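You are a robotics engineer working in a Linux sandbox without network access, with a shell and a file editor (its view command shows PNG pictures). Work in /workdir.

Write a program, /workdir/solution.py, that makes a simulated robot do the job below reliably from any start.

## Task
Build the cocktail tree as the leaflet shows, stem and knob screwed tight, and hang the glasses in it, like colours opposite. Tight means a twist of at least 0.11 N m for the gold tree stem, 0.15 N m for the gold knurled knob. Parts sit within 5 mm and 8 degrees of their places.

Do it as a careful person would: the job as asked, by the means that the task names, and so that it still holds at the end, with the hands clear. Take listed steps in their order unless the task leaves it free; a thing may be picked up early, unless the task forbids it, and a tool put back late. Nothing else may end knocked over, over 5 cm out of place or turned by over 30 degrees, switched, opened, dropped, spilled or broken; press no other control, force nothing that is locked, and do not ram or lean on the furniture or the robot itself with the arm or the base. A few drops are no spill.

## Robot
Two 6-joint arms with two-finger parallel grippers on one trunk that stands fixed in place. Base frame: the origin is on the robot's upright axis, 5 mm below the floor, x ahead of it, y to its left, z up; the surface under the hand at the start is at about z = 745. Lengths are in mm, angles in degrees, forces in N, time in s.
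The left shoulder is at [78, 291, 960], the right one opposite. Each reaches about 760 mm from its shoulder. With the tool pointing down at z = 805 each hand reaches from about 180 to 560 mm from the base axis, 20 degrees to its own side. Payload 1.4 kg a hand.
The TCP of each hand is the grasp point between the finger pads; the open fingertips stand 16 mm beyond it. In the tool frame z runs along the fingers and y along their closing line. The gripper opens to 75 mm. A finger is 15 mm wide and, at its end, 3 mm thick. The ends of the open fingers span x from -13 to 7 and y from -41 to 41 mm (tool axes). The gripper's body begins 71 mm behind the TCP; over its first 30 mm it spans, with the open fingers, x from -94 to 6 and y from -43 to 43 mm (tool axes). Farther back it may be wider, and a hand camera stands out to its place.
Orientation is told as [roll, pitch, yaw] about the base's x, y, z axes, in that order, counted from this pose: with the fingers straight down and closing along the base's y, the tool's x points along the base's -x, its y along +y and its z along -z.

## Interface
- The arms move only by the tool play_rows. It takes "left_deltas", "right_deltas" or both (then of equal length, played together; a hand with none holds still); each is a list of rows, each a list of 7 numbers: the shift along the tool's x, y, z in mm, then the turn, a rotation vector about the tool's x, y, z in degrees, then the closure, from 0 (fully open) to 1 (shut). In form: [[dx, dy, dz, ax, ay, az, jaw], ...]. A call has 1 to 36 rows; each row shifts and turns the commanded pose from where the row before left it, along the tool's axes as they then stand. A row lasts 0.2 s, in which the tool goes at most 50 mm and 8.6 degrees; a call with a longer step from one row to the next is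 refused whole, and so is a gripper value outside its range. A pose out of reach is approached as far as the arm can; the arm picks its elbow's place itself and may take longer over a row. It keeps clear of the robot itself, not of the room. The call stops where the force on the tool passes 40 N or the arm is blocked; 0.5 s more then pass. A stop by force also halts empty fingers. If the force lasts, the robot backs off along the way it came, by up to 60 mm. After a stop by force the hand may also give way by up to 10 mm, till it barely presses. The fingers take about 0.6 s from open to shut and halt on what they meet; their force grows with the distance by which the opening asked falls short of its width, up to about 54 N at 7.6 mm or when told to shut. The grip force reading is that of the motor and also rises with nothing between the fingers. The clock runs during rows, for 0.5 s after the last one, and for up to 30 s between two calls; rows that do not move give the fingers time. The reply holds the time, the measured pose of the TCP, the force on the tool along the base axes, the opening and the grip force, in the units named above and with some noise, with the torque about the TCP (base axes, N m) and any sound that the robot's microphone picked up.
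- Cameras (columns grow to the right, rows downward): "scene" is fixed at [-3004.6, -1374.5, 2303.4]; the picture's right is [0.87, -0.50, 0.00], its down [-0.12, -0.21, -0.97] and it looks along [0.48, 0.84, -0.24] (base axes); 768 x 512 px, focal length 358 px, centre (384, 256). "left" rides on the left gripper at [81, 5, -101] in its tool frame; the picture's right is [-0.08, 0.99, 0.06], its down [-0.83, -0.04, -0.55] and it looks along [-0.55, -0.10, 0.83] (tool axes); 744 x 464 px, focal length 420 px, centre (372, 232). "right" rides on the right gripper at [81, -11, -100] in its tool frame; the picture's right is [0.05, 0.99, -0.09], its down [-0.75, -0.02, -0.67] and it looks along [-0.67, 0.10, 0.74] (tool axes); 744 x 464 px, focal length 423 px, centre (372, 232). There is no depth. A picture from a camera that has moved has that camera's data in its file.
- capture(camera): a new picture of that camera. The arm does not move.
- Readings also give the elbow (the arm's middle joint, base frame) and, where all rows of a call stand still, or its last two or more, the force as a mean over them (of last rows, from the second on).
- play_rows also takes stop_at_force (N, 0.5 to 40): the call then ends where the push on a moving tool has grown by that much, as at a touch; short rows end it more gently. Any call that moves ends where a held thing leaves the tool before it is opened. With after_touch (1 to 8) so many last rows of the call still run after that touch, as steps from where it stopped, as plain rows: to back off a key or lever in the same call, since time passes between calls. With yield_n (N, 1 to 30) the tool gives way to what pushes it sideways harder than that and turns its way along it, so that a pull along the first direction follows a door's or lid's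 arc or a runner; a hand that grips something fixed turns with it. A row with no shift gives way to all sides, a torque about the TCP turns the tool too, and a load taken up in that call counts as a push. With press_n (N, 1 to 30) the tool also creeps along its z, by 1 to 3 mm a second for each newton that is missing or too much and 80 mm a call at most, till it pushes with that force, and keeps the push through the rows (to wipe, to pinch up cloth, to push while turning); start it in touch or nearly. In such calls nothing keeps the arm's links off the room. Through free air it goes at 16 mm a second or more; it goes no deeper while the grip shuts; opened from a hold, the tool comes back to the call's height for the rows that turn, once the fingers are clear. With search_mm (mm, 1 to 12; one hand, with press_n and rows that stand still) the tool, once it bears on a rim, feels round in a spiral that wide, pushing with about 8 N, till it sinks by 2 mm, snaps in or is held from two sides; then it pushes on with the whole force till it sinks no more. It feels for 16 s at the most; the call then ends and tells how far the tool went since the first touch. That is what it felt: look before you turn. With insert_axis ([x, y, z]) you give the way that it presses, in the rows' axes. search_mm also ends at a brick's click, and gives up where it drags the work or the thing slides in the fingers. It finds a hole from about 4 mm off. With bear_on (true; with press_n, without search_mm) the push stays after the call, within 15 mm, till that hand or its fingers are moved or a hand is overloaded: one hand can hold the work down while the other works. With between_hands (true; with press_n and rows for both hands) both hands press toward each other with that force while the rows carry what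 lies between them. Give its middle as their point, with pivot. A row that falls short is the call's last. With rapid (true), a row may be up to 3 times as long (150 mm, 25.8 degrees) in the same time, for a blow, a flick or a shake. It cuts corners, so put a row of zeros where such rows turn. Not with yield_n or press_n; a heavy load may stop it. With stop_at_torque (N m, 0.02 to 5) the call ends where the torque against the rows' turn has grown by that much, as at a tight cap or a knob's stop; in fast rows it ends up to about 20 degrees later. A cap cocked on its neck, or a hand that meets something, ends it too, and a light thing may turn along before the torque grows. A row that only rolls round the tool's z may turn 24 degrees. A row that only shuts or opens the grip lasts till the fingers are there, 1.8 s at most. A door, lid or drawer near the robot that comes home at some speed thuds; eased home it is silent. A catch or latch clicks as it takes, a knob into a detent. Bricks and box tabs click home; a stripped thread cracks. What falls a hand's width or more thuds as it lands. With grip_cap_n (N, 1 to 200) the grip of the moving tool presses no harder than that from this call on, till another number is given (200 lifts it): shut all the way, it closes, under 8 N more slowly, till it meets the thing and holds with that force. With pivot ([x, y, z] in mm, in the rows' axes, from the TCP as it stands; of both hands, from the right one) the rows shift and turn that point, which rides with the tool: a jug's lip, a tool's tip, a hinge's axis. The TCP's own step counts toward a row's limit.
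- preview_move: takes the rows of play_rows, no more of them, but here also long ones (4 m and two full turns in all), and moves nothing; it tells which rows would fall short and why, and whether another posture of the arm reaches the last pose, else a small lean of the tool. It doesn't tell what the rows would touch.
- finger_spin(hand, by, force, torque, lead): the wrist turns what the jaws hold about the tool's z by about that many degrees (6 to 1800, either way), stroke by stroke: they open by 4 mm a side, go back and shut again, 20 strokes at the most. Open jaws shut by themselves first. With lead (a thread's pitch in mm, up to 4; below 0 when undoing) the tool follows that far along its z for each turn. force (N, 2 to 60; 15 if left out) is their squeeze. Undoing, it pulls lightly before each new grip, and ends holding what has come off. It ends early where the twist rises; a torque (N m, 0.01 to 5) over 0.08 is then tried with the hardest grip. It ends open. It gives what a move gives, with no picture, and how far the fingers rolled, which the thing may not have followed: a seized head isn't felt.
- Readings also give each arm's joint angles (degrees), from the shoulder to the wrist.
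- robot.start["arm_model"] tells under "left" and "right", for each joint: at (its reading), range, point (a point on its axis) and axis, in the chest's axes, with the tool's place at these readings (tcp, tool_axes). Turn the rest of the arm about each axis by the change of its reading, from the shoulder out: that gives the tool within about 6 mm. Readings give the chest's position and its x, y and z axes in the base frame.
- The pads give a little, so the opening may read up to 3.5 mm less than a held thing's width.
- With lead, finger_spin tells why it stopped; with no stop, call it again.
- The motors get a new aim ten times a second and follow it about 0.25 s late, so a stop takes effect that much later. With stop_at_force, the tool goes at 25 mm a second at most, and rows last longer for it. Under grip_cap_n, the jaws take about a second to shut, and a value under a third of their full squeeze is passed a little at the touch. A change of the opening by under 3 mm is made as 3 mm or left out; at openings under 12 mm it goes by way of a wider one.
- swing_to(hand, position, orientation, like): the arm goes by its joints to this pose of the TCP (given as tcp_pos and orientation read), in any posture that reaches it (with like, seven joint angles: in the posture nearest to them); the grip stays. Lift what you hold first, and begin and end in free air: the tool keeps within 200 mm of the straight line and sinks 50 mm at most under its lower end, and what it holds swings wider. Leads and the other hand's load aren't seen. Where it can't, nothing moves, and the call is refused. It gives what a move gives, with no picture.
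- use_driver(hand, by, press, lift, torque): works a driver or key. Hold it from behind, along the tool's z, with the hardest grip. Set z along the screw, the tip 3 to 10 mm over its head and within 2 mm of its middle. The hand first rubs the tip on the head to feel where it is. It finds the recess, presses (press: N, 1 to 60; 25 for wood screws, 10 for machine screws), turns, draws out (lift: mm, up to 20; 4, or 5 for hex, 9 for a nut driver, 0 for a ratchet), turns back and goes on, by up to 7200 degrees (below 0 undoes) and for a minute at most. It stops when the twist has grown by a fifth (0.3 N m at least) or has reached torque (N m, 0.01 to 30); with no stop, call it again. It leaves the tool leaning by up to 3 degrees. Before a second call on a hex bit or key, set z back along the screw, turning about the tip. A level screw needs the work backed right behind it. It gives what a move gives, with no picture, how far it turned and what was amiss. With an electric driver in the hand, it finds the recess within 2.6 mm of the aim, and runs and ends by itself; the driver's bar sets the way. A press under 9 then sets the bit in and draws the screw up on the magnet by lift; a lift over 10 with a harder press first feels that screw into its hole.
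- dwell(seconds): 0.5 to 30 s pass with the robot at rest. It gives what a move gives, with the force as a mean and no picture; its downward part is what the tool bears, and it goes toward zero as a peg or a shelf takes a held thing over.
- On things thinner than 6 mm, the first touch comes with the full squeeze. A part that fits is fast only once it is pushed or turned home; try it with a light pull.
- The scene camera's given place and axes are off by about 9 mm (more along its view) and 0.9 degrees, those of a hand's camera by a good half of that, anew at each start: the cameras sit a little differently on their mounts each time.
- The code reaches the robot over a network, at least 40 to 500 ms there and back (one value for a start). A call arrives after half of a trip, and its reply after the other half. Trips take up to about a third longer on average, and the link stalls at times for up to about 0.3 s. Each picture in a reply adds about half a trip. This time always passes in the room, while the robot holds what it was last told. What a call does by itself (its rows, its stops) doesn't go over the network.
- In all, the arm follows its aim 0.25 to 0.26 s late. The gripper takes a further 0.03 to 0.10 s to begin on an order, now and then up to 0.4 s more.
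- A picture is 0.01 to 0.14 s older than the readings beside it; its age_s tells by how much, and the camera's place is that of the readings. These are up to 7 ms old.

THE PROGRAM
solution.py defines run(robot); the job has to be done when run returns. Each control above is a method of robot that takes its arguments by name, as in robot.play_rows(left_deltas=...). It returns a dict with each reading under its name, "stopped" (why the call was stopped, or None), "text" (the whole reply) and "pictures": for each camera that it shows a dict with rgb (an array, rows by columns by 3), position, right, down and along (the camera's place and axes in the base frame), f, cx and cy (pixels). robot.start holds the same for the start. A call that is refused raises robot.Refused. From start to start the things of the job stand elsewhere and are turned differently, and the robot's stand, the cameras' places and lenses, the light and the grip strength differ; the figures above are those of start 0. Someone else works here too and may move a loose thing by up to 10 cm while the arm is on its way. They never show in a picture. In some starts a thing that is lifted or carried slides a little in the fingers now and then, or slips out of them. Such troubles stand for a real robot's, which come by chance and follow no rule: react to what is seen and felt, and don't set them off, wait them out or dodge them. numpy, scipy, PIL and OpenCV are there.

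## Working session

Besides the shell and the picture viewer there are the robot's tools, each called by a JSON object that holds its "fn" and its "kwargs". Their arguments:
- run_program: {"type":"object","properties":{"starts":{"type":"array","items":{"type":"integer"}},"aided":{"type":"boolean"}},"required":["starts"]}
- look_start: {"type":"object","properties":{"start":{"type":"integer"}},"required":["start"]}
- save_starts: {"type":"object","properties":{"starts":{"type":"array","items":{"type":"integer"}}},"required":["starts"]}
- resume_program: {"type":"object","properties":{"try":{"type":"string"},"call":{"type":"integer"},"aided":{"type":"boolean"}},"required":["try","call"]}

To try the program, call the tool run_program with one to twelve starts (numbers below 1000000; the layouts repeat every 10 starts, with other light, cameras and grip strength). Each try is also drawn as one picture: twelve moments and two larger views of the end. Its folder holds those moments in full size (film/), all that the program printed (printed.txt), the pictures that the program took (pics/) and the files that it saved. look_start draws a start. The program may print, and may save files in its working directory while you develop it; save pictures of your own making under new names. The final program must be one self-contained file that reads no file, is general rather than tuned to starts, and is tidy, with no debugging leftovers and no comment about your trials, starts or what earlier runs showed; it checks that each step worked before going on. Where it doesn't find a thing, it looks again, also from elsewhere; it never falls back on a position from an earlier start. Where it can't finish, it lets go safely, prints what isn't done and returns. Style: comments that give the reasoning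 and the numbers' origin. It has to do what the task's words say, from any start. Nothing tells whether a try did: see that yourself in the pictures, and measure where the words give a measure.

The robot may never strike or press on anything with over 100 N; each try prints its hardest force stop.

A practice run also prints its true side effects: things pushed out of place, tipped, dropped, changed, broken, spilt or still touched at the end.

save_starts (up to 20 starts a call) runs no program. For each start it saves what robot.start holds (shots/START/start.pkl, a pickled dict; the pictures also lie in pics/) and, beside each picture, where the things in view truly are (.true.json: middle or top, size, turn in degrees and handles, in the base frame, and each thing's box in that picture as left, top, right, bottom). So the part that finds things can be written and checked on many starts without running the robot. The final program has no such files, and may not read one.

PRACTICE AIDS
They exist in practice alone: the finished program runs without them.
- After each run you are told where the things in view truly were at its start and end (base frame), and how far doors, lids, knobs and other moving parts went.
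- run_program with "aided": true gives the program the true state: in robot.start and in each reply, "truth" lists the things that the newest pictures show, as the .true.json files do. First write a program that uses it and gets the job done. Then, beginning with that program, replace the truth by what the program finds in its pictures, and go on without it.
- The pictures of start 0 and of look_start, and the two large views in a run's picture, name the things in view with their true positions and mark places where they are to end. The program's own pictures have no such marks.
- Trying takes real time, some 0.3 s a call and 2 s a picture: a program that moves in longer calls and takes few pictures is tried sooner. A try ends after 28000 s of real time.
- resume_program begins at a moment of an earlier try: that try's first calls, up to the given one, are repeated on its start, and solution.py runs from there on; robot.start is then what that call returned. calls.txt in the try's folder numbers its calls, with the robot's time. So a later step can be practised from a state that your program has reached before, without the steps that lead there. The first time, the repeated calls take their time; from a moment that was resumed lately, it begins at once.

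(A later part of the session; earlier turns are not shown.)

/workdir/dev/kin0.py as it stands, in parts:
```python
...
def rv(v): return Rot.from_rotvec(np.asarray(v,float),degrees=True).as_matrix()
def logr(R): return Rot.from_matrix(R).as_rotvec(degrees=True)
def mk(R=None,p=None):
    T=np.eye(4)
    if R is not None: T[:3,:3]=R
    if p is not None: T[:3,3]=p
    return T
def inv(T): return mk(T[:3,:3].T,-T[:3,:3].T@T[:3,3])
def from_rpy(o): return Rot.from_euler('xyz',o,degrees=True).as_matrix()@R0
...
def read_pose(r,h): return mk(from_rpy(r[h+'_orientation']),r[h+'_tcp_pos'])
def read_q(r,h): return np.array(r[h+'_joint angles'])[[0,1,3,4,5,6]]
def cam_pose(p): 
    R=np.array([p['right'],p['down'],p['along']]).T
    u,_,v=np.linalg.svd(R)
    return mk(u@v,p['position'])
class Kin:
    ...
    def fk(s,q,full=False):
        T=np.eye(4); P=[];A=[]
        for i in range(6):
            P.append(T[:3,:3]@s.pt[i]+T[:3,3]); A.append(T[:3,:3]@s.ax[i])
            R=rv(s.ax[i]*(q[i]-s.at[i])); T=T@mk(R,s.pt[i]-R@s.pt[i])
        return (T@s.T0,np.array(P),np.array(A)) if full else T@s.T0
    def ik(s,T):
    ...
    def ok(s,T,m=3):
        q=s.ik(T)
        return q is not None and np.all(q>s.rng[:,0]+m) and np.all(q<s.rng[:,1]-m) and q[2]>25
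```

View /tmp/m.png

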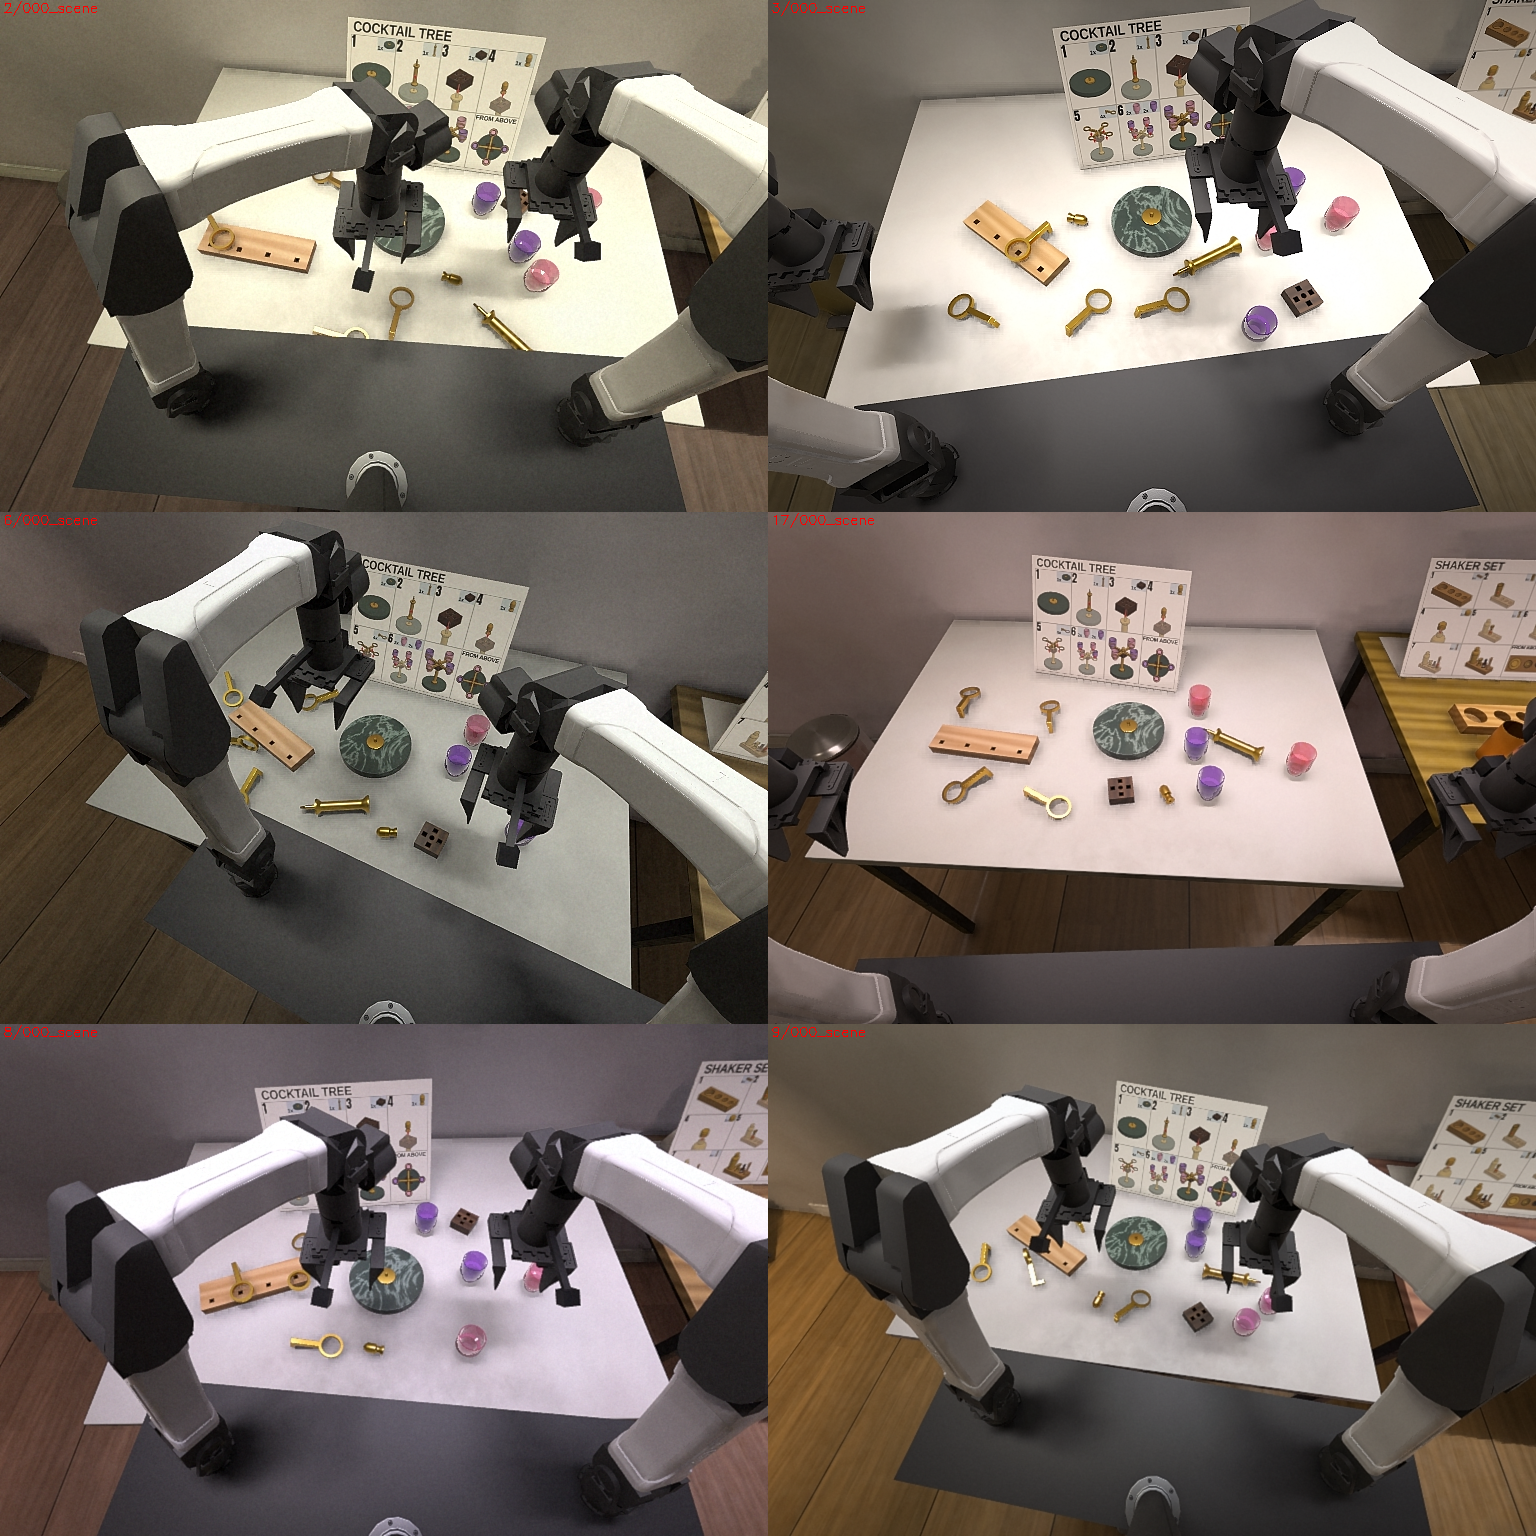

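```bash
cd /workdir && cat > dev/drv.py <<'EOF'
from kin0 import *
import time
np.set_printoptions(precision=1,suppress=True,linewidth=200)
HP=np.array([[7,41,16],[-13,41,16],[7,-41,16],[-13,-41,16],[-94,50,-71],[-94,-50,-71],[6,50,-71],[6,-50,-71],[105,30,-90],[105,-30,-90],[60,30,-90],[60,-30,-90],[110,0,-130]])
class Drv:
    def __init__(s,robot):
        s.robot=robot; s.r=robot.start
        st=robot.start if 'arm_model' in robot.start else pickle.load(open('/workdir/shots/0/start.pkl','rb'))
        s.K={h:Kin(st,h) for h in ('left','right')}
        s.cmd={h:read_pose(s.r,h) for h in s.K}; s.jaw={h:0 for h in s.K}
        s.C={h:inv(read_pose(s.r,h))@cam_pose(s.r['pictures'][h]) for h in s.K if h in s.r['pictures']}
        s.log=[]; s.truth=robot.start.get('truth')
    def rows(s,h,Ts,jaw=None):
        out=[]; T=s.cmd[h]
        if jaw is not None: s.jaw[h]=jaw
        for U in Ts:
            D=inv(T)@U; out.append([*map(float,D[:3,3]),*map(float,logr(D[:3,:3])),s.jaw[h]]); T=U
        return out
    def play(s,h,Ts,jaw=None,**k):
        for i in range(0,len(Ts),36):
            s.r=s.robot.play_rows(**{h+'_deltas':s.rows(h,Ts[i:i+36],jaw)},**k); s.cmd[h]=Ts[i:i+36][-1]
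            if s.r['stopped']:
                print('STOP',s.r['stopped']); s.cmd[h]=read_pose(s.r,h); break
        return s.r
    def linepath(s,A,B,mm=30,dg=8):
        w=logr(A[:3,:3].T@B[:3,:3]); d=B[:3,3]-A[:3,3]
        n=int(max(1,np.ceil(np.linalg.norm(d)/mm),np.ceil(np.linalg.norm(w)/dg)))
        return [mk(A[:3,:3]@rv(w*t),A[:3,3]+d*t) for t in np.arange(1,n+1)/n]
    def line(s,h,T,mm=30,dg=8,**k): return s.play(h,s.linepath(s.cmd[h],T,mm,dg),**k)
    def jpath(s,h,T):
        K=s.K[h]; a=K.ik(s.cmd[h]); b=K.ik(T)
        for n in range(1,100):
            Ts=[s.cmd[h]]+[K.fk(a+(b-a)*t) for t in np.arange(1,n)/n]+[T]
            if all(np.linalg.norm(A[:3,3]-B[:3,3])<40 and np.linalg.norm(logr(A[:3,:3].T@B[:3,:3]))<8.3 for A,B in zip(Ts,Ts[1:])): return Ts[1:]
    def go(s,h,T): return s.play(h,s.jpath(h,T))
    def pose(s,h): return read_pose(s.r,h)
    def cap(s,h,tag='',settle=True):
        if settle: s.r=s.robot.dwell(seconds=0.5)
        c=s.robot.capture(camera=h)
        s.truth=c.get('truth')
        s.log.append(dict(h=h,tag=tag,r={k:v for k,v in s.r.items() if k not in('pictures','text')},pic=c['pictures'][h],truth=s.truth))
        return s.log[-1]
    def save(s): pickle.dump(dict(start=s.robot.start,log=s.log),open('log.pkl','wb'))
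def pts(T): return HP@T[:3,:3].T+T[:3,3]
EOF
cat > solution.py <<'EOF'
import sys; sys.path.insert(0,'/workdir/dev')
from drv import *
def run(robot):
    D=Drv(robot); rng=np.random.default_rng(1)
    th=robot.start['truth']; tz=[t for t in th if 'foot' in t['name']][0]['foot_top_z'][0]
    def clear(T):
        P=pts(T)
        if P[:,2].min()<tz+55 or P[:,0].min()<190 and P[:,2].min()<940 or P[:,0].min()<150: return False
        for t in th:
            if 'glass' in t['name'] and np.any((np.linalg.norm(P[:,:2]-t['centre'][:2],axis=1)<75)&(P[:,2]<tz+110)): return False
        return True
    home={'left':mk(from_rpy([0,0,0]),[320,400,1000]),'right':mk(from_rpy([0,0,0]),[320,-400,1000])}
    for h in home: D.go(h,home[h])
    def views(h,t,n,d0,d1):
        P=np.array(t['centre']); k=0
        for it in range(4000):
            if k>=n: break
            a=rng.uniform(0,6.28)
            R=rv(np.array([np.cos(a),np.sin(a),0])*rng.uniform(0,55))@from_rpy([0,0,rng.uniform(-180,180)])
            d=np.array([rng.uniform(-.25,.25),rng.uniform(-.3,-.15),1]); d*=rng.uniform(d0,d1)/np.linalg.norm(d)
            T=mk(R,P-R@(D.C[h]@[*d,1])[:3])
            if not D.K[h].ok(T) or not clear(T): continue
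            p=D.jpath(h,T)
            if not all(clear(U) for U in p): continue
            D.play(h,p); D.cap(h,t['name']); k+=1
    g=lambda n:[t for t in th if n in t['name']]
    views('left',g('foot')[0],18,230,400)
    views('left',g('foot')[0],4,140,190)
    for n in ('stem','knob','hub'): views('left',g(n)[0],6,150,210)
    for t in g('tree branch'):
        if t['centre'][1]<600: views('left',t,3,150,210)
    views('left',g('rest')[0],3,250,330)
    D.go('left',home['left'])
    views('right',g('foot')[0],8,300,450)
    views('right',g('hub')[0],5,200,350)
    for t in g('glass'): views('right',t,3,160,260)
    D.save()
EOF
```

```text
(no output)
```

{"fn": "run_program", "kwargs": {"starts": [6], "aided": true}}

```text
start 6: the program ran to its end; ended at 329 s after 225 calls; force stops 0; side effects: none; picture: runs/006_start6/film.png
truly, at the start (base frame, mm): marble tree foot middle [462.0, 269.0, 767.0], turned -70.0 degrees; walnut hub middle [290.0, 52.0, 760.0], turned -5.0 degrees; gold tree branch middle [334.0, 588.0, 766.0], turned -81.0 degrees; purple cordial glass middle [374.0, -109.0, 784.0], turned -23.0 degrees; gold tree branch middle [463.0, 723.0, 752.0], turned -135.0 degrees; pink cordial glass middle [584.0, 53.0, 784.0], turned -58.0 degrees; gold tree branch middle [536.0, 475.0, 752.0], turned 129.0 degrees; purple cordial glass middle [480.0, 65.0, 784.0], turned 163.0 degrees; gold tree branch middle [220.0, 491.0, 752.0], turned 180.0 degrees; pink cordial glass middle [466.0, -121.0, 784.0], turned -35.0 degrees; gold tree stem middle [270.0, 278.0, 765.0], turned 118.0 degrees; gold knurled knob middle [265.0, 147.0, 758.0], turned -67.0 degrees; beech branch rest middle [380.0, 531.0, 759.0],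 turned -105.0 degrees
truly, at the end (base frame, mm): marble tree foot middle [462.0, 269.0, 767.0], turned -70.0 degrees; walnut hub middle [290.0, 52.0, 760.0], turned -5.0 degrees; gold tree branch middle [334.0, 588.0, 766.0], turned -81.0 degrees; purple cordial glass middle [407.0, -62.0, 784.0], turned -19.0 degrees; gold tree branch middle [463.0, 723.0, 752.0], turned -135.0 degrees; pink cordial glass middle [584.0, 53.0, 784.0], turned -58.0 degrees; gold tree branch middle [536.0, 475.0, 752.0], turned 129.0 degrees; purple cordial glass middle [480.0, 65.0, 784.0], turned 163.0 degrees; gold tree branch middle [220.0, 491.0, 752.0], turned 180.0 degrees; pink cordial glass middle [466.0, -121.0, 784.0], turned -35.0 degrees; gold tree stem middle [270.0, 278.0, 765.0], turned 118.0 degrees; gold knurled knob middle [265.0, 147.0, 758.0], turned -67.0 degrees; beech branch rest middle [380.0, 531.0, 759.0], turned -105.0 degrees
```

```bash
cd /workdir && python3 - <<'EOF'
import pickle,cv2,numpy as np
L=pickle.load(open('runs/006_start6/log.pkl','rb'))['log']
print(len(L),[(i,l['h'][0],l['tag'].split()[-1]) for i,l in enumerate(L)])
def mont(idx,out,cols=4,crop=(172,0,572,260)):
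    ims=[]
    for i in idx:
        im=L[i]['pic']['rgb'][crop[1]:crop[3],crop[0]:crop[2],::-1].copy(); cv2.putText(im,str(i),(3,14),0,.5,(0,0,255)); ims.append(im)
    cv2.imwrite(out,np.vstack([np.hstack(ims[k:k+cols]) for k in range(0,len(ims),cols)]))
mont(range(18,42),'/tmp/m.png')
EOF
```

```text
74 [(0, 'l', 'foot'), (1, 'l', 'foot'), (2, 'l', 'foot'), (3, 'l', 'foot'), (4, 'l', 'foot'), (5, 'l', 'foot'), (6, 'l', 'foot'), (7, 'l', 'foot'), (8, 'l', 'foot'), (9, 'l', 'foot'), (10, 'l', 'foot'), (11, 'l', 'foot'), (12, 'l', 'foot'), (13, 'l', 'foot'), (14, 'l', 'foot'), (15, 'l', 'foot'), (16, 'l', 'foot'), (17, 'l', 'foot'), (18, 'l', 'foot'), (19, 'l', 'foot'), (20, 'l', 'foot'), (21, 'l', 'foot'), (22, 'l', 'stem'), (23, 'l', 'stem'), (24, 'l', 'stem'), (25, 'l', 'stem'), (26, 'l', 'stem'), (27, 'l', 'stem'), (28, 'l', 'knob'), (29, 'l', 'knob'), (30, 'l', 'knob'), (31, 'l', 'knob'), (32, 'l', 'knob'), (33, 'l', 'knob'), (34, 'l', 'hub'), (35, 'l', 'hub'), (36, 'l', 'hub'), (37, 'l', 'hub'), (38, 'l', 'hub'), (39, 'l', 'hub'), (40, 'l', 'branch'), (41, 'l', 'branch'), (42, 'l', 'branch'), (43, 'l', 'branch'), (44, 'l', 'branch'), (45, 'l', 'branch'), (46, 'l', 'rest'), (47, 'l', 'rest'), (48, 'l', 'rest'), (49, 'r', 'foot'), (50, 'r', 'foot'), (51, 'r', 'foot'), (52, 'r', 'foot'), (53, 'r', 'foot'), (54, 'r', 'foot'), (55, 'r', 'foot'), (56, 'r', 'foot'), (57, 'r', 'hub'), (58, 'r', 'hub'), (59, 'r', 'hub'), (60, 'r', 'hub'), (61, 'r', 'hub'), (62, 'r', 'glass'), (63, 'r', 'glass'), (64, 'r', 'glass'), (65, 'r', 'glass'), (66, 'r', 'glass'), (67, 'r', 'glass'), (68, 'r', 'glass'), (69, 'r', 'glass'), (70, 'r', 'glass'), (71, 'r', 'glass'), (72, 'r', 'glass'), (73, 'r', 'glass')]
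```

View /tmp/m.png

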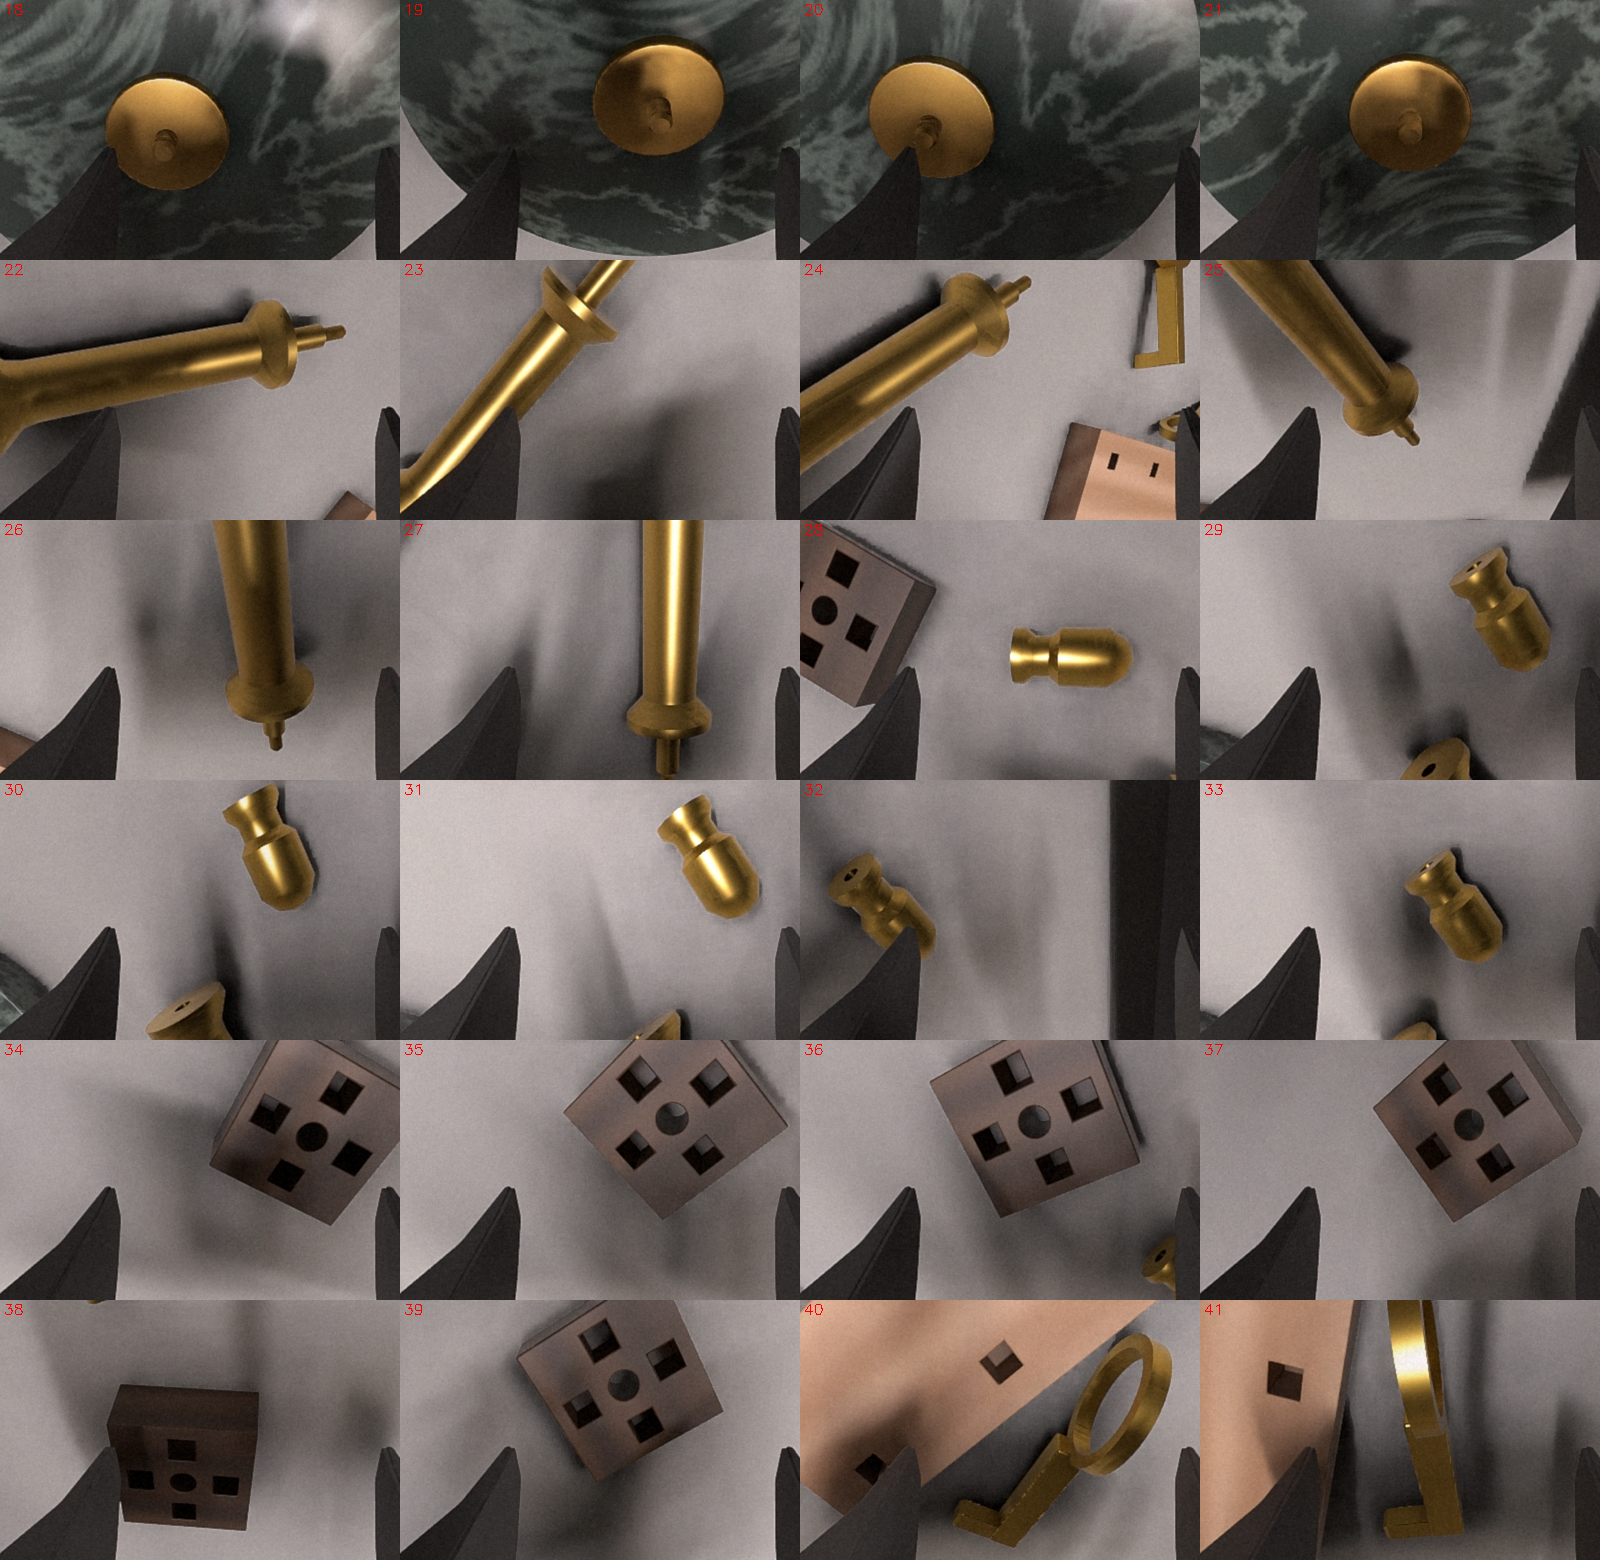

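```bash
cd /workdir && cat > dev/lm.py <<'EOF'
import pickle,cv2,numpy as np,sys
def mont(ims,out='/tmp/m.png',cols=4,labels=None,sc=1):
    o=[]
    for k,im in enumerate(ims):
        im=np.ascontiguousarray(im[:,:,::-1] if im.ndim==3 else np.dstack([im]*3))
        if sc!=1: im=cv2.resize(im,None,fx=sc,fy=sc,interpolation=cv2.INTER_CUBIC if sc>1 else cv2.INTER_AREA)
        cv2.putText(im,str(labels[k] if labels is not None else k),(3,14),0,.5,(0,0,255)); o.append(im)
    h=max(i.shape[0] for i in o); w=max(i.shape[1] for i in o); rows=(len(o)+cols-1)//cols
    M=np.zeros((rows*h,min(cols,len(o))*w,3),np.uint8)
    for k,i in enumerate(o): M[(k//cols)*h:(k//cols)*h+i.shape[0],(k%cols)*w:(k%cols)*w+i.shape[1]]=i
    cv2.imwrite(out,M)
EOF
cd dev; python3 - <<'EOF'
from lm import *
L=pickle.load(open('../runs/006_start6/log.pkl','rb'))['log']
idx=[42,43,44,45,62,64,66,68,69,70,71,73]
mont([L[i]['pic']['rgb'][0:260,172:572] for i in idx],labels=idx)
EOF
```

```text
(no output)
```

View /tmp/m.png

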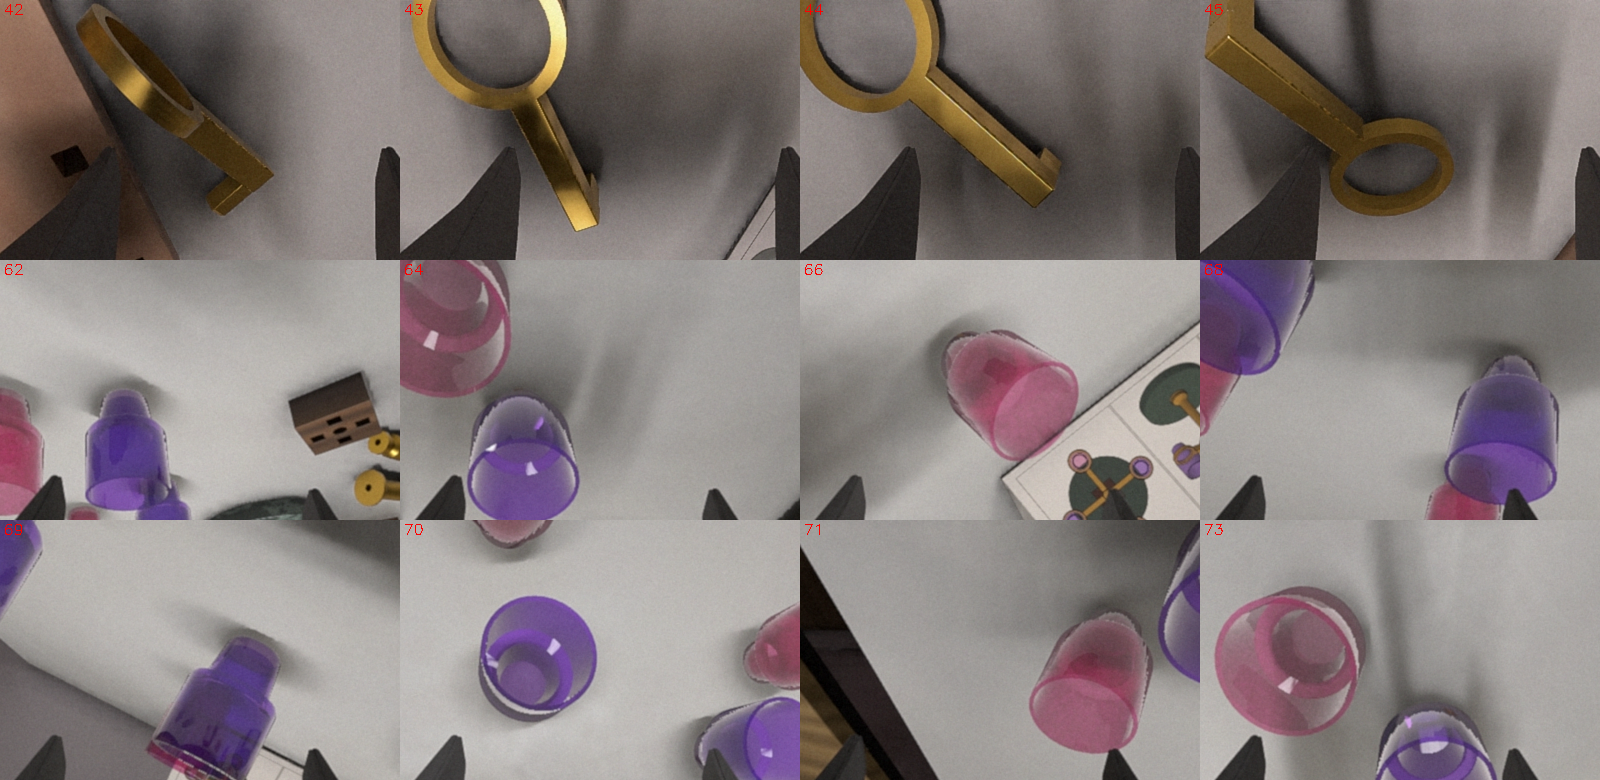

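```bash
cd /workdir/dev && cat > sfm.py <<'EOF'
from kin0 import *
import cv2, sys
from lm import mont
from scipy.optimize import least_squares
from scipy.sparse import lil_matrix
np.set_printoptions(precision=2,suppress=True,linewidth=200)
def tracks_of(L):
    mask={}
    for h in ('left','right'):
        S=[l['pic']['rgb'].mean(2) for l in L if l['h']==h]
        if not S: continue
        m=(np.percentile(np.array(S),75,axis=0)<85).astype(np.uint8); m[:120]=0
        m=cv2.morphologyEx(m,cv2.MORPH_CLOSE,np.ones((41,41)))
        mask[h]=1-cv2.dilate(m,np.ones((17,17)))
    sift=cv2.SIFT_create(contrastThreshold=0.015,enable_precise_upscale=True)
    F=[]
    for l in L:
        k,d=sift.detectAndCompute(cv2.cvtColor(l['pic']['rgb'],cv2.COLOR_RGB2GRAY),mask[l['h']])
        p=np.array([x.pt for x in k]).reshape(-1,2); F.append((p,d,(p+.5-[372,232])/l['pic']['f']))
    bf=cv2.BFMatcher(); par={}
    def find(a):
        while par.setdefault(a,a)!=a: a=par[a]
        return a
    for i in range(len(L)):
        for j in range(i):
            if min(len(F[i][0]),len(F[j][0]))<20: continue
            m=[(a.queryIdx,a.trainIdx) for a,b in bf.knnMatch(F[i][1],F[j][1],k=2) if a.distance<.7*b.distance]
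            if len(m)<15: continue
            m=np.array(m); a=F[i][2][m[:,0]]; b=F[j][2][m[:,1]]
            E,ok=cv2.findEssentialMat(a,b,np.eye(3),cv2.RANSAC,.999,1/450)
            if E is None or len(set(m[ok.ravel()>0,1]))<15: continue
            for u,v in m[ok.ravel()>0]: par[find((i,u))]=find((j,v))
    T={}
    for a in list(par): T.setdefault(find(a),[]).append(a)
    return [[(i,F[i][2][u]) for i,u in t] for t in T.values() if len(t)>=3 and len({i for i,_ in t})==len(t)]
if __name__=='__main__':
    D=pickle.load(open(sys.argv[1]+'/log.pkl','rb'))
    T=tracks_of(D['log']); pickle.dump(T,open(sys.argv[1]+'/tracks.pkl','wb'))
    print(len(T),np.bincount([i for t in T for i,_ in t]))
EOF
time python3 sfm.py ../runs/006_start6
```

```text
2121 [535 408 327 362 519 341 309 251 374 298 369 281 331 514 355 308 440 361 241 107 224 198 122 108 110  11  42  24   0  54 188  93   0  27   0   1  30   0   0   0   0   0   0   8  35   0   0   0   0
 336 388 465 558 419 345 450 589  40   0 152  23 102  94   0   0 284 206 151  90  69   0   0  41]
real	1m8.112s
user	1m4.787s
sys	0m3.144s
```

```bash
cd /workdir/dev && cat > ba.py <<'EOF'
from kin0 import *
import sys, scipy.sparse as sp, scipy.sparse.linalg as spl
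np.set_printoptions(precision=2,suppress=True,linewidth=200)
def skew(v):
    S=np.zeros(v.shape[:-1]+(3,3)); S[...,0,1]=-v[...,2];S[...,0,2]=v[...,1];S[...,1,0]=v[...,2];S[...,1,2]=-v[...,0];S[...,2,0]=-v[...,1];S[...,2,1]=v[...,0]; return S
def ba(L,T,free_int=True):
    C0=np.array([cam_pose(l['pic']) for l in L]); C=C0.copy(); n=len(L); hh=np.array([l['h']=='right' for l in L])*1
    X=[];obs=[]
    for t in T:
        A=np.zeros((3,3));b=np.zeros(3)
        for i,u in t:
            d=C[i,:3,:3]@[*u,1]; d/=np.linalg.norm(d); P=np.eye(3)-np.outer(d,d); A+=P;b+=P@C[i,:3,3]
        if np.linalg.eigvalsh(A)[0]<.02: continue
        x=np.linalg.solve(A,b)
        y=np.array([C[i,:3,:3].T@(x-C[i,:3,3]) for i,u in t])
        if y[:,2].min()<80 or np.abs(y[:,:2]/y[:,2:]-[u for i,u in t]).max()>.25: continue
        obs+=[(i,len(X),*u) for i,u in t]; X.append(x)
    X=np.array(X);obs=np.array(obs);ci=obs[:,0].astype(int);pi=obs[:,1].astype(int);uv=obs[:,2:];m=len(obs)
    I=np.zeros((2,4))
    for it,sc in enumerate([30,20,10,10,5,5,3,3,2,2,1,1,1,.7,.7,.5,.5,.5,.5,.5]):
        Y=np.einsum('nji,nj->ni',C[ci,:3,:3],X[pi]-C[ci,:3,3]); p=Y[:,:2]/Y[:,2:]; r2=(p**2).sum(1,keepdims=True); k=I[hh[ci]]
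        r=(p*(1+k[:,:1]+k[:,1:2]*r2)+k[:,2:]-uv)*450
        Jp=np.zeros((m,2,3));Jp[:,0,0]=Jp[:,1,1]=1;Jp[:,:,2]=-p;Jp*=450/Y[:,2,None,None]
        Ji=np.concatenate([p[...,None],(p*r2)[...,None],np.tile(np.eye(2),(m,1,1))],2)*450
        Jall=np.concatenate([-Jp,Jp@skew(Y),Jp@C[ci,:3,:3].transpose(0,2,1),Ji],2)
        w=1/np.sqrt(1+(r**2).sum(1)/sc**2)/max(sc,.4)
        cols=np.concatenate([ci[:,None]*6+np.arange(6),6*n+8+pi[:,None]*3+np.arange(3),6*n+hh[ci][:,None]*4+np.arange(4)],1)
        J=sp.csr_matrix(((Jall*w[:,None,None]).ravel(),(np.repeat(np.arange(2*m),13),np.repeat(cols[:,None],2,1).ravel())),shape=(2*m,6*n+8+3*len(X)))
        pw=np.r_[np.tile([1/15**2]*3+[1/.06**2]*3,n),np.full(8,1e3 if free_int and it>9 else 1e14),np.full(3*len(X),1e-4)]
        e=np.zeros(len(pw)); e[:6*n]=np.array([[*(-(inv(c)@c0)[:3,3]),*np.radians(logr(c0[:3,:3].T@c[:3,:3]))] for c,c0 in zip(C,C0)]).ravel()
        d=spl.spsolve((J.T@J+sp.diags(pw)).tocsc(),-(J.T@(r*w[:,None]).ravel()+pw*e),permc_spec='MMD_AT_PLUS_A')
        for i in range(n): C[i]=C[i]@mk(rv(np.degrees(d[6*i+3:6*i+6])),d[6*i:6*i+3])
        I+=d[6*n:6*n+8].reshape(2,4); X+=d[6*n+8:].reshape(-1,3)
    e=np.linalg.norm(r,axis=1); print('median px',np.median(e),'intr (df%,k1%,cx,cy px)',I*[100,100,450,450])
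    return C,X,np.bincount(ci[e<1],minlength=n),np.bincount(pi[e<1],minlength=len(X))
if __name__=='__main__':
    D=pickle.load(open(sys.argv[1]+'/log.pkl','rb')); L=D['log']; T=pickle.load(open(sys.argv[1]+'/tracks.pkl','rb'))
    C,X,cnt,pc=ba(L,T); pickle.dump((C,X,cnt,pc),open(sys.argv[1]+'/ba.pkl','wb'))
    for i,l in enumerate(L):
        if cnt[i]>80:
            c0=cam_pose(l['pic']); T=read_pose(l['r'],l['h']); Tt=C[i]@inv(c0)@T
            print(i,l['h'][0],cnt[i],read_q(l['r'],l['h']).round(0),'dTCP',(Tt[:3,3]-T[:3,3]).round(1),'rot w',logr(Tt[:3,:3]@T[:3,:3].T).round(1),'rot tool',logr(T[:3,:3].T@Tt[:3,:3]).round(1))
EOF
time python3 ba.py ../runs/006_start6
```

```text
median px 0.26700431137955194 intr (df%,k1%,cx,cy px) [[-0.2  -0.05  0.02 -0.39]
 [ 0.05 -0.05  0.2  -0.01]]
0 l 495 [ 6. 20. 77. 82. 84. 51.] dTCP [-0.1  4.8  2.8] rot w [ 1.6  0.5 -0.8] rot tool [-1.5 -0.7  0.8]
1 l 360 [ 7. 29. 86. 65. 90. 59.] dTCP [0.9 3.  2. ] rot w [ 1.4  0.5 -0.8] rot tool [-1.2 -0.8  0.8]
2 l 288 [ -9.  31.  80.  60.  85. -46.] dTCP [-2.7 -0.6  0.5] rot w [ 1.1  1.4 -0.7] rot tool [0.1 1.7 0.8]
3 l 322 [ -5.  23.  91.  60.  87. -49.] dTCP [-3.3  1.2  1.4] rot w [ 1.1  1.1 -0.5] rot tool [0.  1.5 0.6]
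4 l 471 [-33.  18. 128.  36.  44.  48.] dTCP [-1.7 -3.7 -5.4] rot w [ 0.2  1.3 -1. ] rot tool [-1.6  0.3 -0. ]
5 l 314 [ 24.  24.  81.  80. 111. -49.] dTCP [-0.4  1.1  7. ] rot w [ 1.9 -0.4 -0.9] rot tool [-1.3  1.5  0.8]
6 l 278 [  7.  -6. 136.  26.  93. -98.] dTCP [-4.8  1.2  0. ] rot w [1.6 0.4 0. ] rot tool [0.8 1.3 0.6]
7 l 217 [ 2. 38. 80. 67. 89. 88.] dTCP [0.8 1.5 0.9] rot w [ 1.2  0.4 -1.3] rot tool [-0.5 -1.3  1.2]
8 l 331 [ -4.   4. 112.  55.  80. -39.] dTCP [-4.1  0.4  1.2] rot w [ 1.4  0.9 -0.7] rot tool [-0.5  1.6  0.7]
9 l 268 [  8.  50.  64.  67.  92. -96.] dTCP [-0.8  0.8  3. ] rot w [ 1.6  0.5 -0.9] rot tool [0.8 1.4 0.9]
10 l 338 [-7. 28. 95. 60. 88. 43.] dTCP [-0.9  1.  -0.7] rot w [ 0.8  1.  -1.3] rot tool [-1.4 -0.   1.2]
11 l 249 [-17.  41.  75.  81.  59. -63.] dTCP [-2.6 -1.5 -0.2] rot w [ 0.7  0.7 -1.8] rot tool [0.4 1.8 1. ]
12 l 308 [  2.   2. 101.  54. 100. -82.] dTCP [-5.1  3.6  2.3] rot w [1.5 1.  0.2] rot tool [0.7 1.5 0.5]
13 l 464 [ -6.  -4. 125.  48.  80.  72.] dTCP [-2.7  2.4 -1.2] rot w [ 1.3  0.9 -0.6] rot tool [-1.2 -0.9  0.7]
14 l 322 [ 14.  35.  59.  76. 111. -72.] dTCP [-1.6  2.8  6.5] rot w [ 1.9  0.5 -0.3] rot tool [0.1 1.7 0.9]
15 l 273 [ 15.  49.  62.  82. 102. -72.] dTCP [1.5 0.3 5.5] rot w [ 1.6  0.2 -1.3] rot tool [-0.2  1.7  1.1]
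16 l 415 [  6.  10. 100.  45.  99. -95.] dTCP [-4.3  1.6  2. ] rot w [1.7 0.8 0.1] rot tool [1.  1.4 0.8]
17 l 323 [-4. 30. 88. 62. 83.  5.] dTCP [-0.8 -0.4  1. ] rot w [ 1.3  0.9 -1.1] rot tool [-1.4  0.8  1. ]
18 l 210 [-3. 40. 87. 56. 88. 50.] dTCP [ 0.4  0.2 -0.4] rot w [ 0.9  0.8 -1.2] rot tool [-1.3 -0.3  1. ]
19 l 82 [ 1. 40. 86. 58. 96. 92.] dTCP [0.9 2.7 0.5] rot w [ 1.   0.7 -1. ] rot tool [-0.6 -1.   1. ]
20 l 188 [-5. 39. 89. 52. 87. 33.] dTCP [-0.  -1.  -1.1] rot w [ 1.1  1.1 -1. ] rot tool [-1.6  0.2  1. ]
21 l 180 [  9.  31. 101.  41.  86. -95.] dTCP [-2.6  1.   1.6] rot w [ 1.8  0.4 -0.5] rot tool [0.8 1.6 0.6]
22 l 104 [ 12.  28. 112.  66. 104.  46.] dTCP [1.5 1.5 2.4] rot w [ 0.8  0.3 -1.6] rot tool [-1.1 -0.9  1.2]
23 l 92 [  1.  23. 116.  55.  96. -14.] dTCP [-1.4 -1.   0.5] rot w [ 1.2  0.1 -1.5] rot tool [-1.5  0.3  1.2]
24 l 97 [ 23.  44.  97.  84. 118.  54.] dTCP [4.7 1.4 3. ] rot w [ 0.5  0.1 -2.1] rot tool [-0.8 -1.6  1.1]
30 l 165 [ 13. -10. 155.  21.  74. 101.] dTCP [-1.3  1.  -2.4] rot w [ 1.8 -0.1 -0.4] rot tool [-0.2 -1.7  0.7]
31 l 81 [  1.   7. 146.  22.  59.  79.] dTCP [-1.8 -1.7 -3.5] rot w [ 1.5  0.2 -0.7] rot tool [-0.9 -1.3  0.6]
49 r 284 [ 60.  25.  90.  34.  99. -53.] dTCP [-0.  -6.  -7.8] rot w [-2.6 -0.8  1.3] rot tool [-0.6  1.7 -2.4]
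50 r 324 [ 45.  32. 103.   2.  71.  62.] dTCP [ 0.1  4.9 -3.4] rot w [-3.1 -0.7  1. ] rot tool [ 2.8 -0.  -1.8]
51 r 389 [40. 39. 95.  5. 66. 71.] dTCP [ 1.7  6.  -2.5] rot w [-3.1 -0.5  1. ] rot tool [ 2.8 -0.5 -1.6]
52 r 476 [51. 38. 69. 45. 88. 47.] dTCP [ 1.1  3.8 -6.2] rot w [-3.1 -0.6  1. ] rot tool [ 2.7  0.2 -2. ]
53 r 370 [ 56.  29.  78.  37. 101. -64.] dTCP [ 1.9 -3.3 -8.2] rot w [-2.7 -0.6  1.2] rot tool [-0.9  1.5 -2.5]
54 r 304 [  80.   47.   59.   57.  142. -105.] dTCP [ 8.  -6.  -2.9] rot w [-3.3 -0.6  1.3] rot tool [-0.8  0.5 -3.5]
55 r 395 [ 61.  42.  49.  64.  98. -23.] dTCP [-3.7 -0.2 -8.1] rot w [-2.8 -0.9  1.5] rot tool [ 0.5  2.1 -2.5]
56 r 508 [52. 54. 43. 57. 89. 45.] dTCP [-0.8  5.3 -7.5] rot w [-3.2 -0.7  1.3] rot tool [ 2.7  0.3 -2.2]
59 r 139 [37. 57. 50. 80. 65. 77.] dTCP [ 1.9  3.6 -3.9] rot w [-2.4 -0.3  2. ] rot tool [ 2.3 -1.8 -1.1]
61 r 85 [ 48.   6. 126.  17.  80. -36.] dTCP [-3.8 -5.8 -5.6] rot w [-2.5 -1.   1.2] rot tool [ 0.2  2.1 -2. ]
65 r 250 [30. 51. 54. 40. 80. 56.] dTCP [ 6.1  7.7 -2.5] rot w [-3.  -0.1  1. ] rot tool [ 2.4 -0.3 -2.1]
66 r 180 [22. 48. 63. 40. 69. 51.] dTCP [6.3 6.7 1.2] rot w [-2.9  0.3  1. ] rot tool [ 2.7 -0.  -1.5]
67 r 137 [ 38.  48.  64.  35. 109.   0.] dTCP [ 5.6 -0.4 -4.1] rot w [-3.   0.2  1. ] rot tool [ 1.3  1.2 -2.6]
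real	0m16.619s
user	0m14.969s
sys	0m0.841s
```

```bash
cd /workdir/dev && cat > errfit.py <<'EOF'
from kin0 import *
import sys
from scipy.optimize import least_squares
np.set_printoptions(precision=2,suppress=True,linewidth=200)
D=pickle.load(open(sys.argv[1]+'/log.pkl','rb')); L=D['log']; C,X,cnt,pc=pickle.load(open(sys.argv[1]+'/ba.pkl','rb'))
ft=[t for t in D['start']['truth'] if 'foot' in t['name']][0]; c=np.array(ft['centre'])
P=X[(np.linalg.norm(X[:,:2]-c[:2],axis=1)<80)&(np.linalg.norm(X[:,:2]-c[:2],axis=1)>35)&(pc>=4)&(abs(X[:,2]-c[2])<20)]
for k in range(4):
    m=P.mean(0); n=np.linalg.svd(P-m)[2][2]; e=(P-m)@n; P=P[abs(e)<2.5*e.std()]
n*=np.sign(n[2]); print('plane',m,np.degrees(n[:2]),e.std())
G=mk(None,m)@mk(rv(np.degrees(np.cross(n,[0,0,1]))))@mk(None,-m); C=G@C
def se(x): return mk(rv(x[3:6]),x[:3])
for h in ('left','right'):
    K=Kin(D['start'],h); I=[i for i,l in enumerate(L) if l['h']==h and cnt[i]>80]
    Ct=inv(read_pose(D['start'],h))@cam_pose(D['start']['pictures'][h]); piv=read_pose(D['start'],h)[:3,3]
    print(h,len(I),'start tcp',piv)
    def model(x,i):
        l=L[i]; q=read_q(l['r'],h); T,Pj,A=K.fk(q,True)
        com=[(Pj[1]+Pj[2])/2,(Pj[2]+Pj[3])/2,Pj[3],(T@[-44,0,-110,1])[:3]]; ms=[1.4,1.,.5,1.]
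        tau=np.array([sum(np.cross(com[k]-Pj[j],[0,0,-9.81e-3*ms[k]])@A[j] for k in range(min(max(j-1,0),3),4)) for j in range(6)])
        dq=np.r_[0,x[12:16],0]+np.r_[0,x[16:20],0]*tau+x[20:26]*(q-K.at)/100
        return mk(None,piv)@se(x[:6])@mk(None,-piv)@K.fk(q+dq)@inv(T)@cam_pose(l['pic'])@se(x[6:12])
    for nm,n in (('base+cam',12),('+offs',16),('+sag',20),('+gain',26)):
        sg=np.r_[[20]*3,[5]*3,[4]*3,[.5]*3,[2]*4,[.3,.3,1,1],[1]*6][:n]
        def E(y):
            x=np.r_[y,np.zeros(26-n)]; o=[]
            for i in I:
                d=inv(C[i]@mk(None,[0,0,200]))@model(x,i)@mk(None,[0,0,200]); o.append([*d[:3,3],*logr(d[:3,:3])])
            return np.array(o)
        s=least_squares(lambda y:np.r_[(E(y)/[.3,.3,.3,.1,.1,.1]).ravel(),y/sg],np.zeros(n))
        print(nm,'rms',E(s.x).std(0)); print('   ',s.x[:6],s.x[6:12],s.x[12:16],s.x[16:20],s.x[20:])
EOF
python3 errfit.py ../runs/006_start6
```

```text
plane [463.22 272.13 772.28] [-0.16  1.07] 0.16679391509618396
left 27 start tcp [ 317.4  296.7 1022.6]
base+cam rms [2.28 3.09 2.74 0.65 0.45 0.52]
    [ 0.49 -5.22  0.74  1.94  0.47 -0.11] [-0.29  1.55 -1.58  0.34 -0.34  0.6 ] [] [] []
+offs rms [0.89 0.83 1.06 0.17 0.15 0.19]
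    [ 1.53 -7.3   4.28 -0.16 -0.86 -0.15] [-0.05  1.91 -0.26  0.18 -0.55  0.53] [0.67 0.41 0.56 2.54] [] []
+sag rms [0.75 0.65 0.73 0.14 0.14 0.13]
    [ 1.47 -7.42  5.26 -0.12 -0.87 -0.07] [ 0.3   0.64  1.37  0.22 -0.57  0.63] [0.4  1.23 0.89 2.47] [ 0.03 -0.24  1.05  0.41] []
+gain rms [0.4  0.53 0.47 0.12 0.13 0.12]
    [-0.56 -7.33  8.36 -0.13 -1.18 -0.04] [ 0.29 -0.46  2.73  0.22 -0.56  0.66] [ 0.25 -0.38  1.48  2.46] [ 0.15 -0.05  1.18  0.16] [ 0.08 -0.31  1.62  1.42 -0.7  -0.05]
right 13 start tcp [272.6 -32.9 968.9]
base+cam rms [1.28 1.14 1.26 0.26 0.23 0.23]
    [ 3.6  -6.63  1.13 -1.23  0.18  0.55] [ 5.96 -6.63  5.17  0.03  0.2  -1.08] [] [] []
+offs rms [1.35 0.93 0.76 0.13 0.16 0.18]
    [ 4.16 -4.5   2.89 -0.69  0.1   0.81] [ 5.53 -6.06  5.83 -0.07  0.31 -0.92] [-0.15  0.78 -0.06  0.61] [] []
+sag rms [1.11 0.75 0.82 0.15 0.19 0.16]
    [ 2.46 -6.94  9.19 -0.33 -0.2   0.81] [ 5.8  -7.48  7.32 -0.15  0.27 -0.98] [ 1.48  0.58 -0.4   0.56] [-0.05 -0.09  0.67  0.3 ] []
+gain rms [0.62 0.46 0.31 0.1  0.14 0.15]
    [ 5.38 -3.72  6.49 -0.18 -0.7   0.75] [ 5.13 -8.67  8.37 -0.19  0.36 -0.93] [-1.18  0.82  0.62  0.37] [0.1  0.02 0.79 0.96] [ 1.41  1.    1.4   0.93  0.6  -0.32]
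```

```bash
cd /workdir/dev && cat > col0.py <<'EOF'
from lm import *
def logc(rgb):
    f=cv2.GaussianBlur(rgb.astype(np.float32),(0,0),1.0)+6
    l=np.log(f); a=l[...,0]-l[...,1]; b=l[...,1]-l[...,2]
    ok=(f.max(2)<252)&(f.min(2)>90)&(abs(a)<.25)&(abs(b)<.3)
    a0,b0=np.median(a[ok]),np.median(b[ok])
    return a-a0,b-b0,(a0,b0)
if __name__=='__main__':
    ims=[];lab=[]
    for s in range(20):
        st=pickle.load(open(f'../shots/{s}/start.pkl','rb'))
        for h in ('left','right'):
            rgb=st['pictures'][h]['rgb']; a,b,w=logc(rgb); ims.append(rgb); lab.append(f'{s}{h[0]} {w[0]:.2f} {w[1]:.2f}')
    mont(ims,cols=5,labels=lab,sc=.42)
EOF
python3 col0.py
```

```text
(no output)
```

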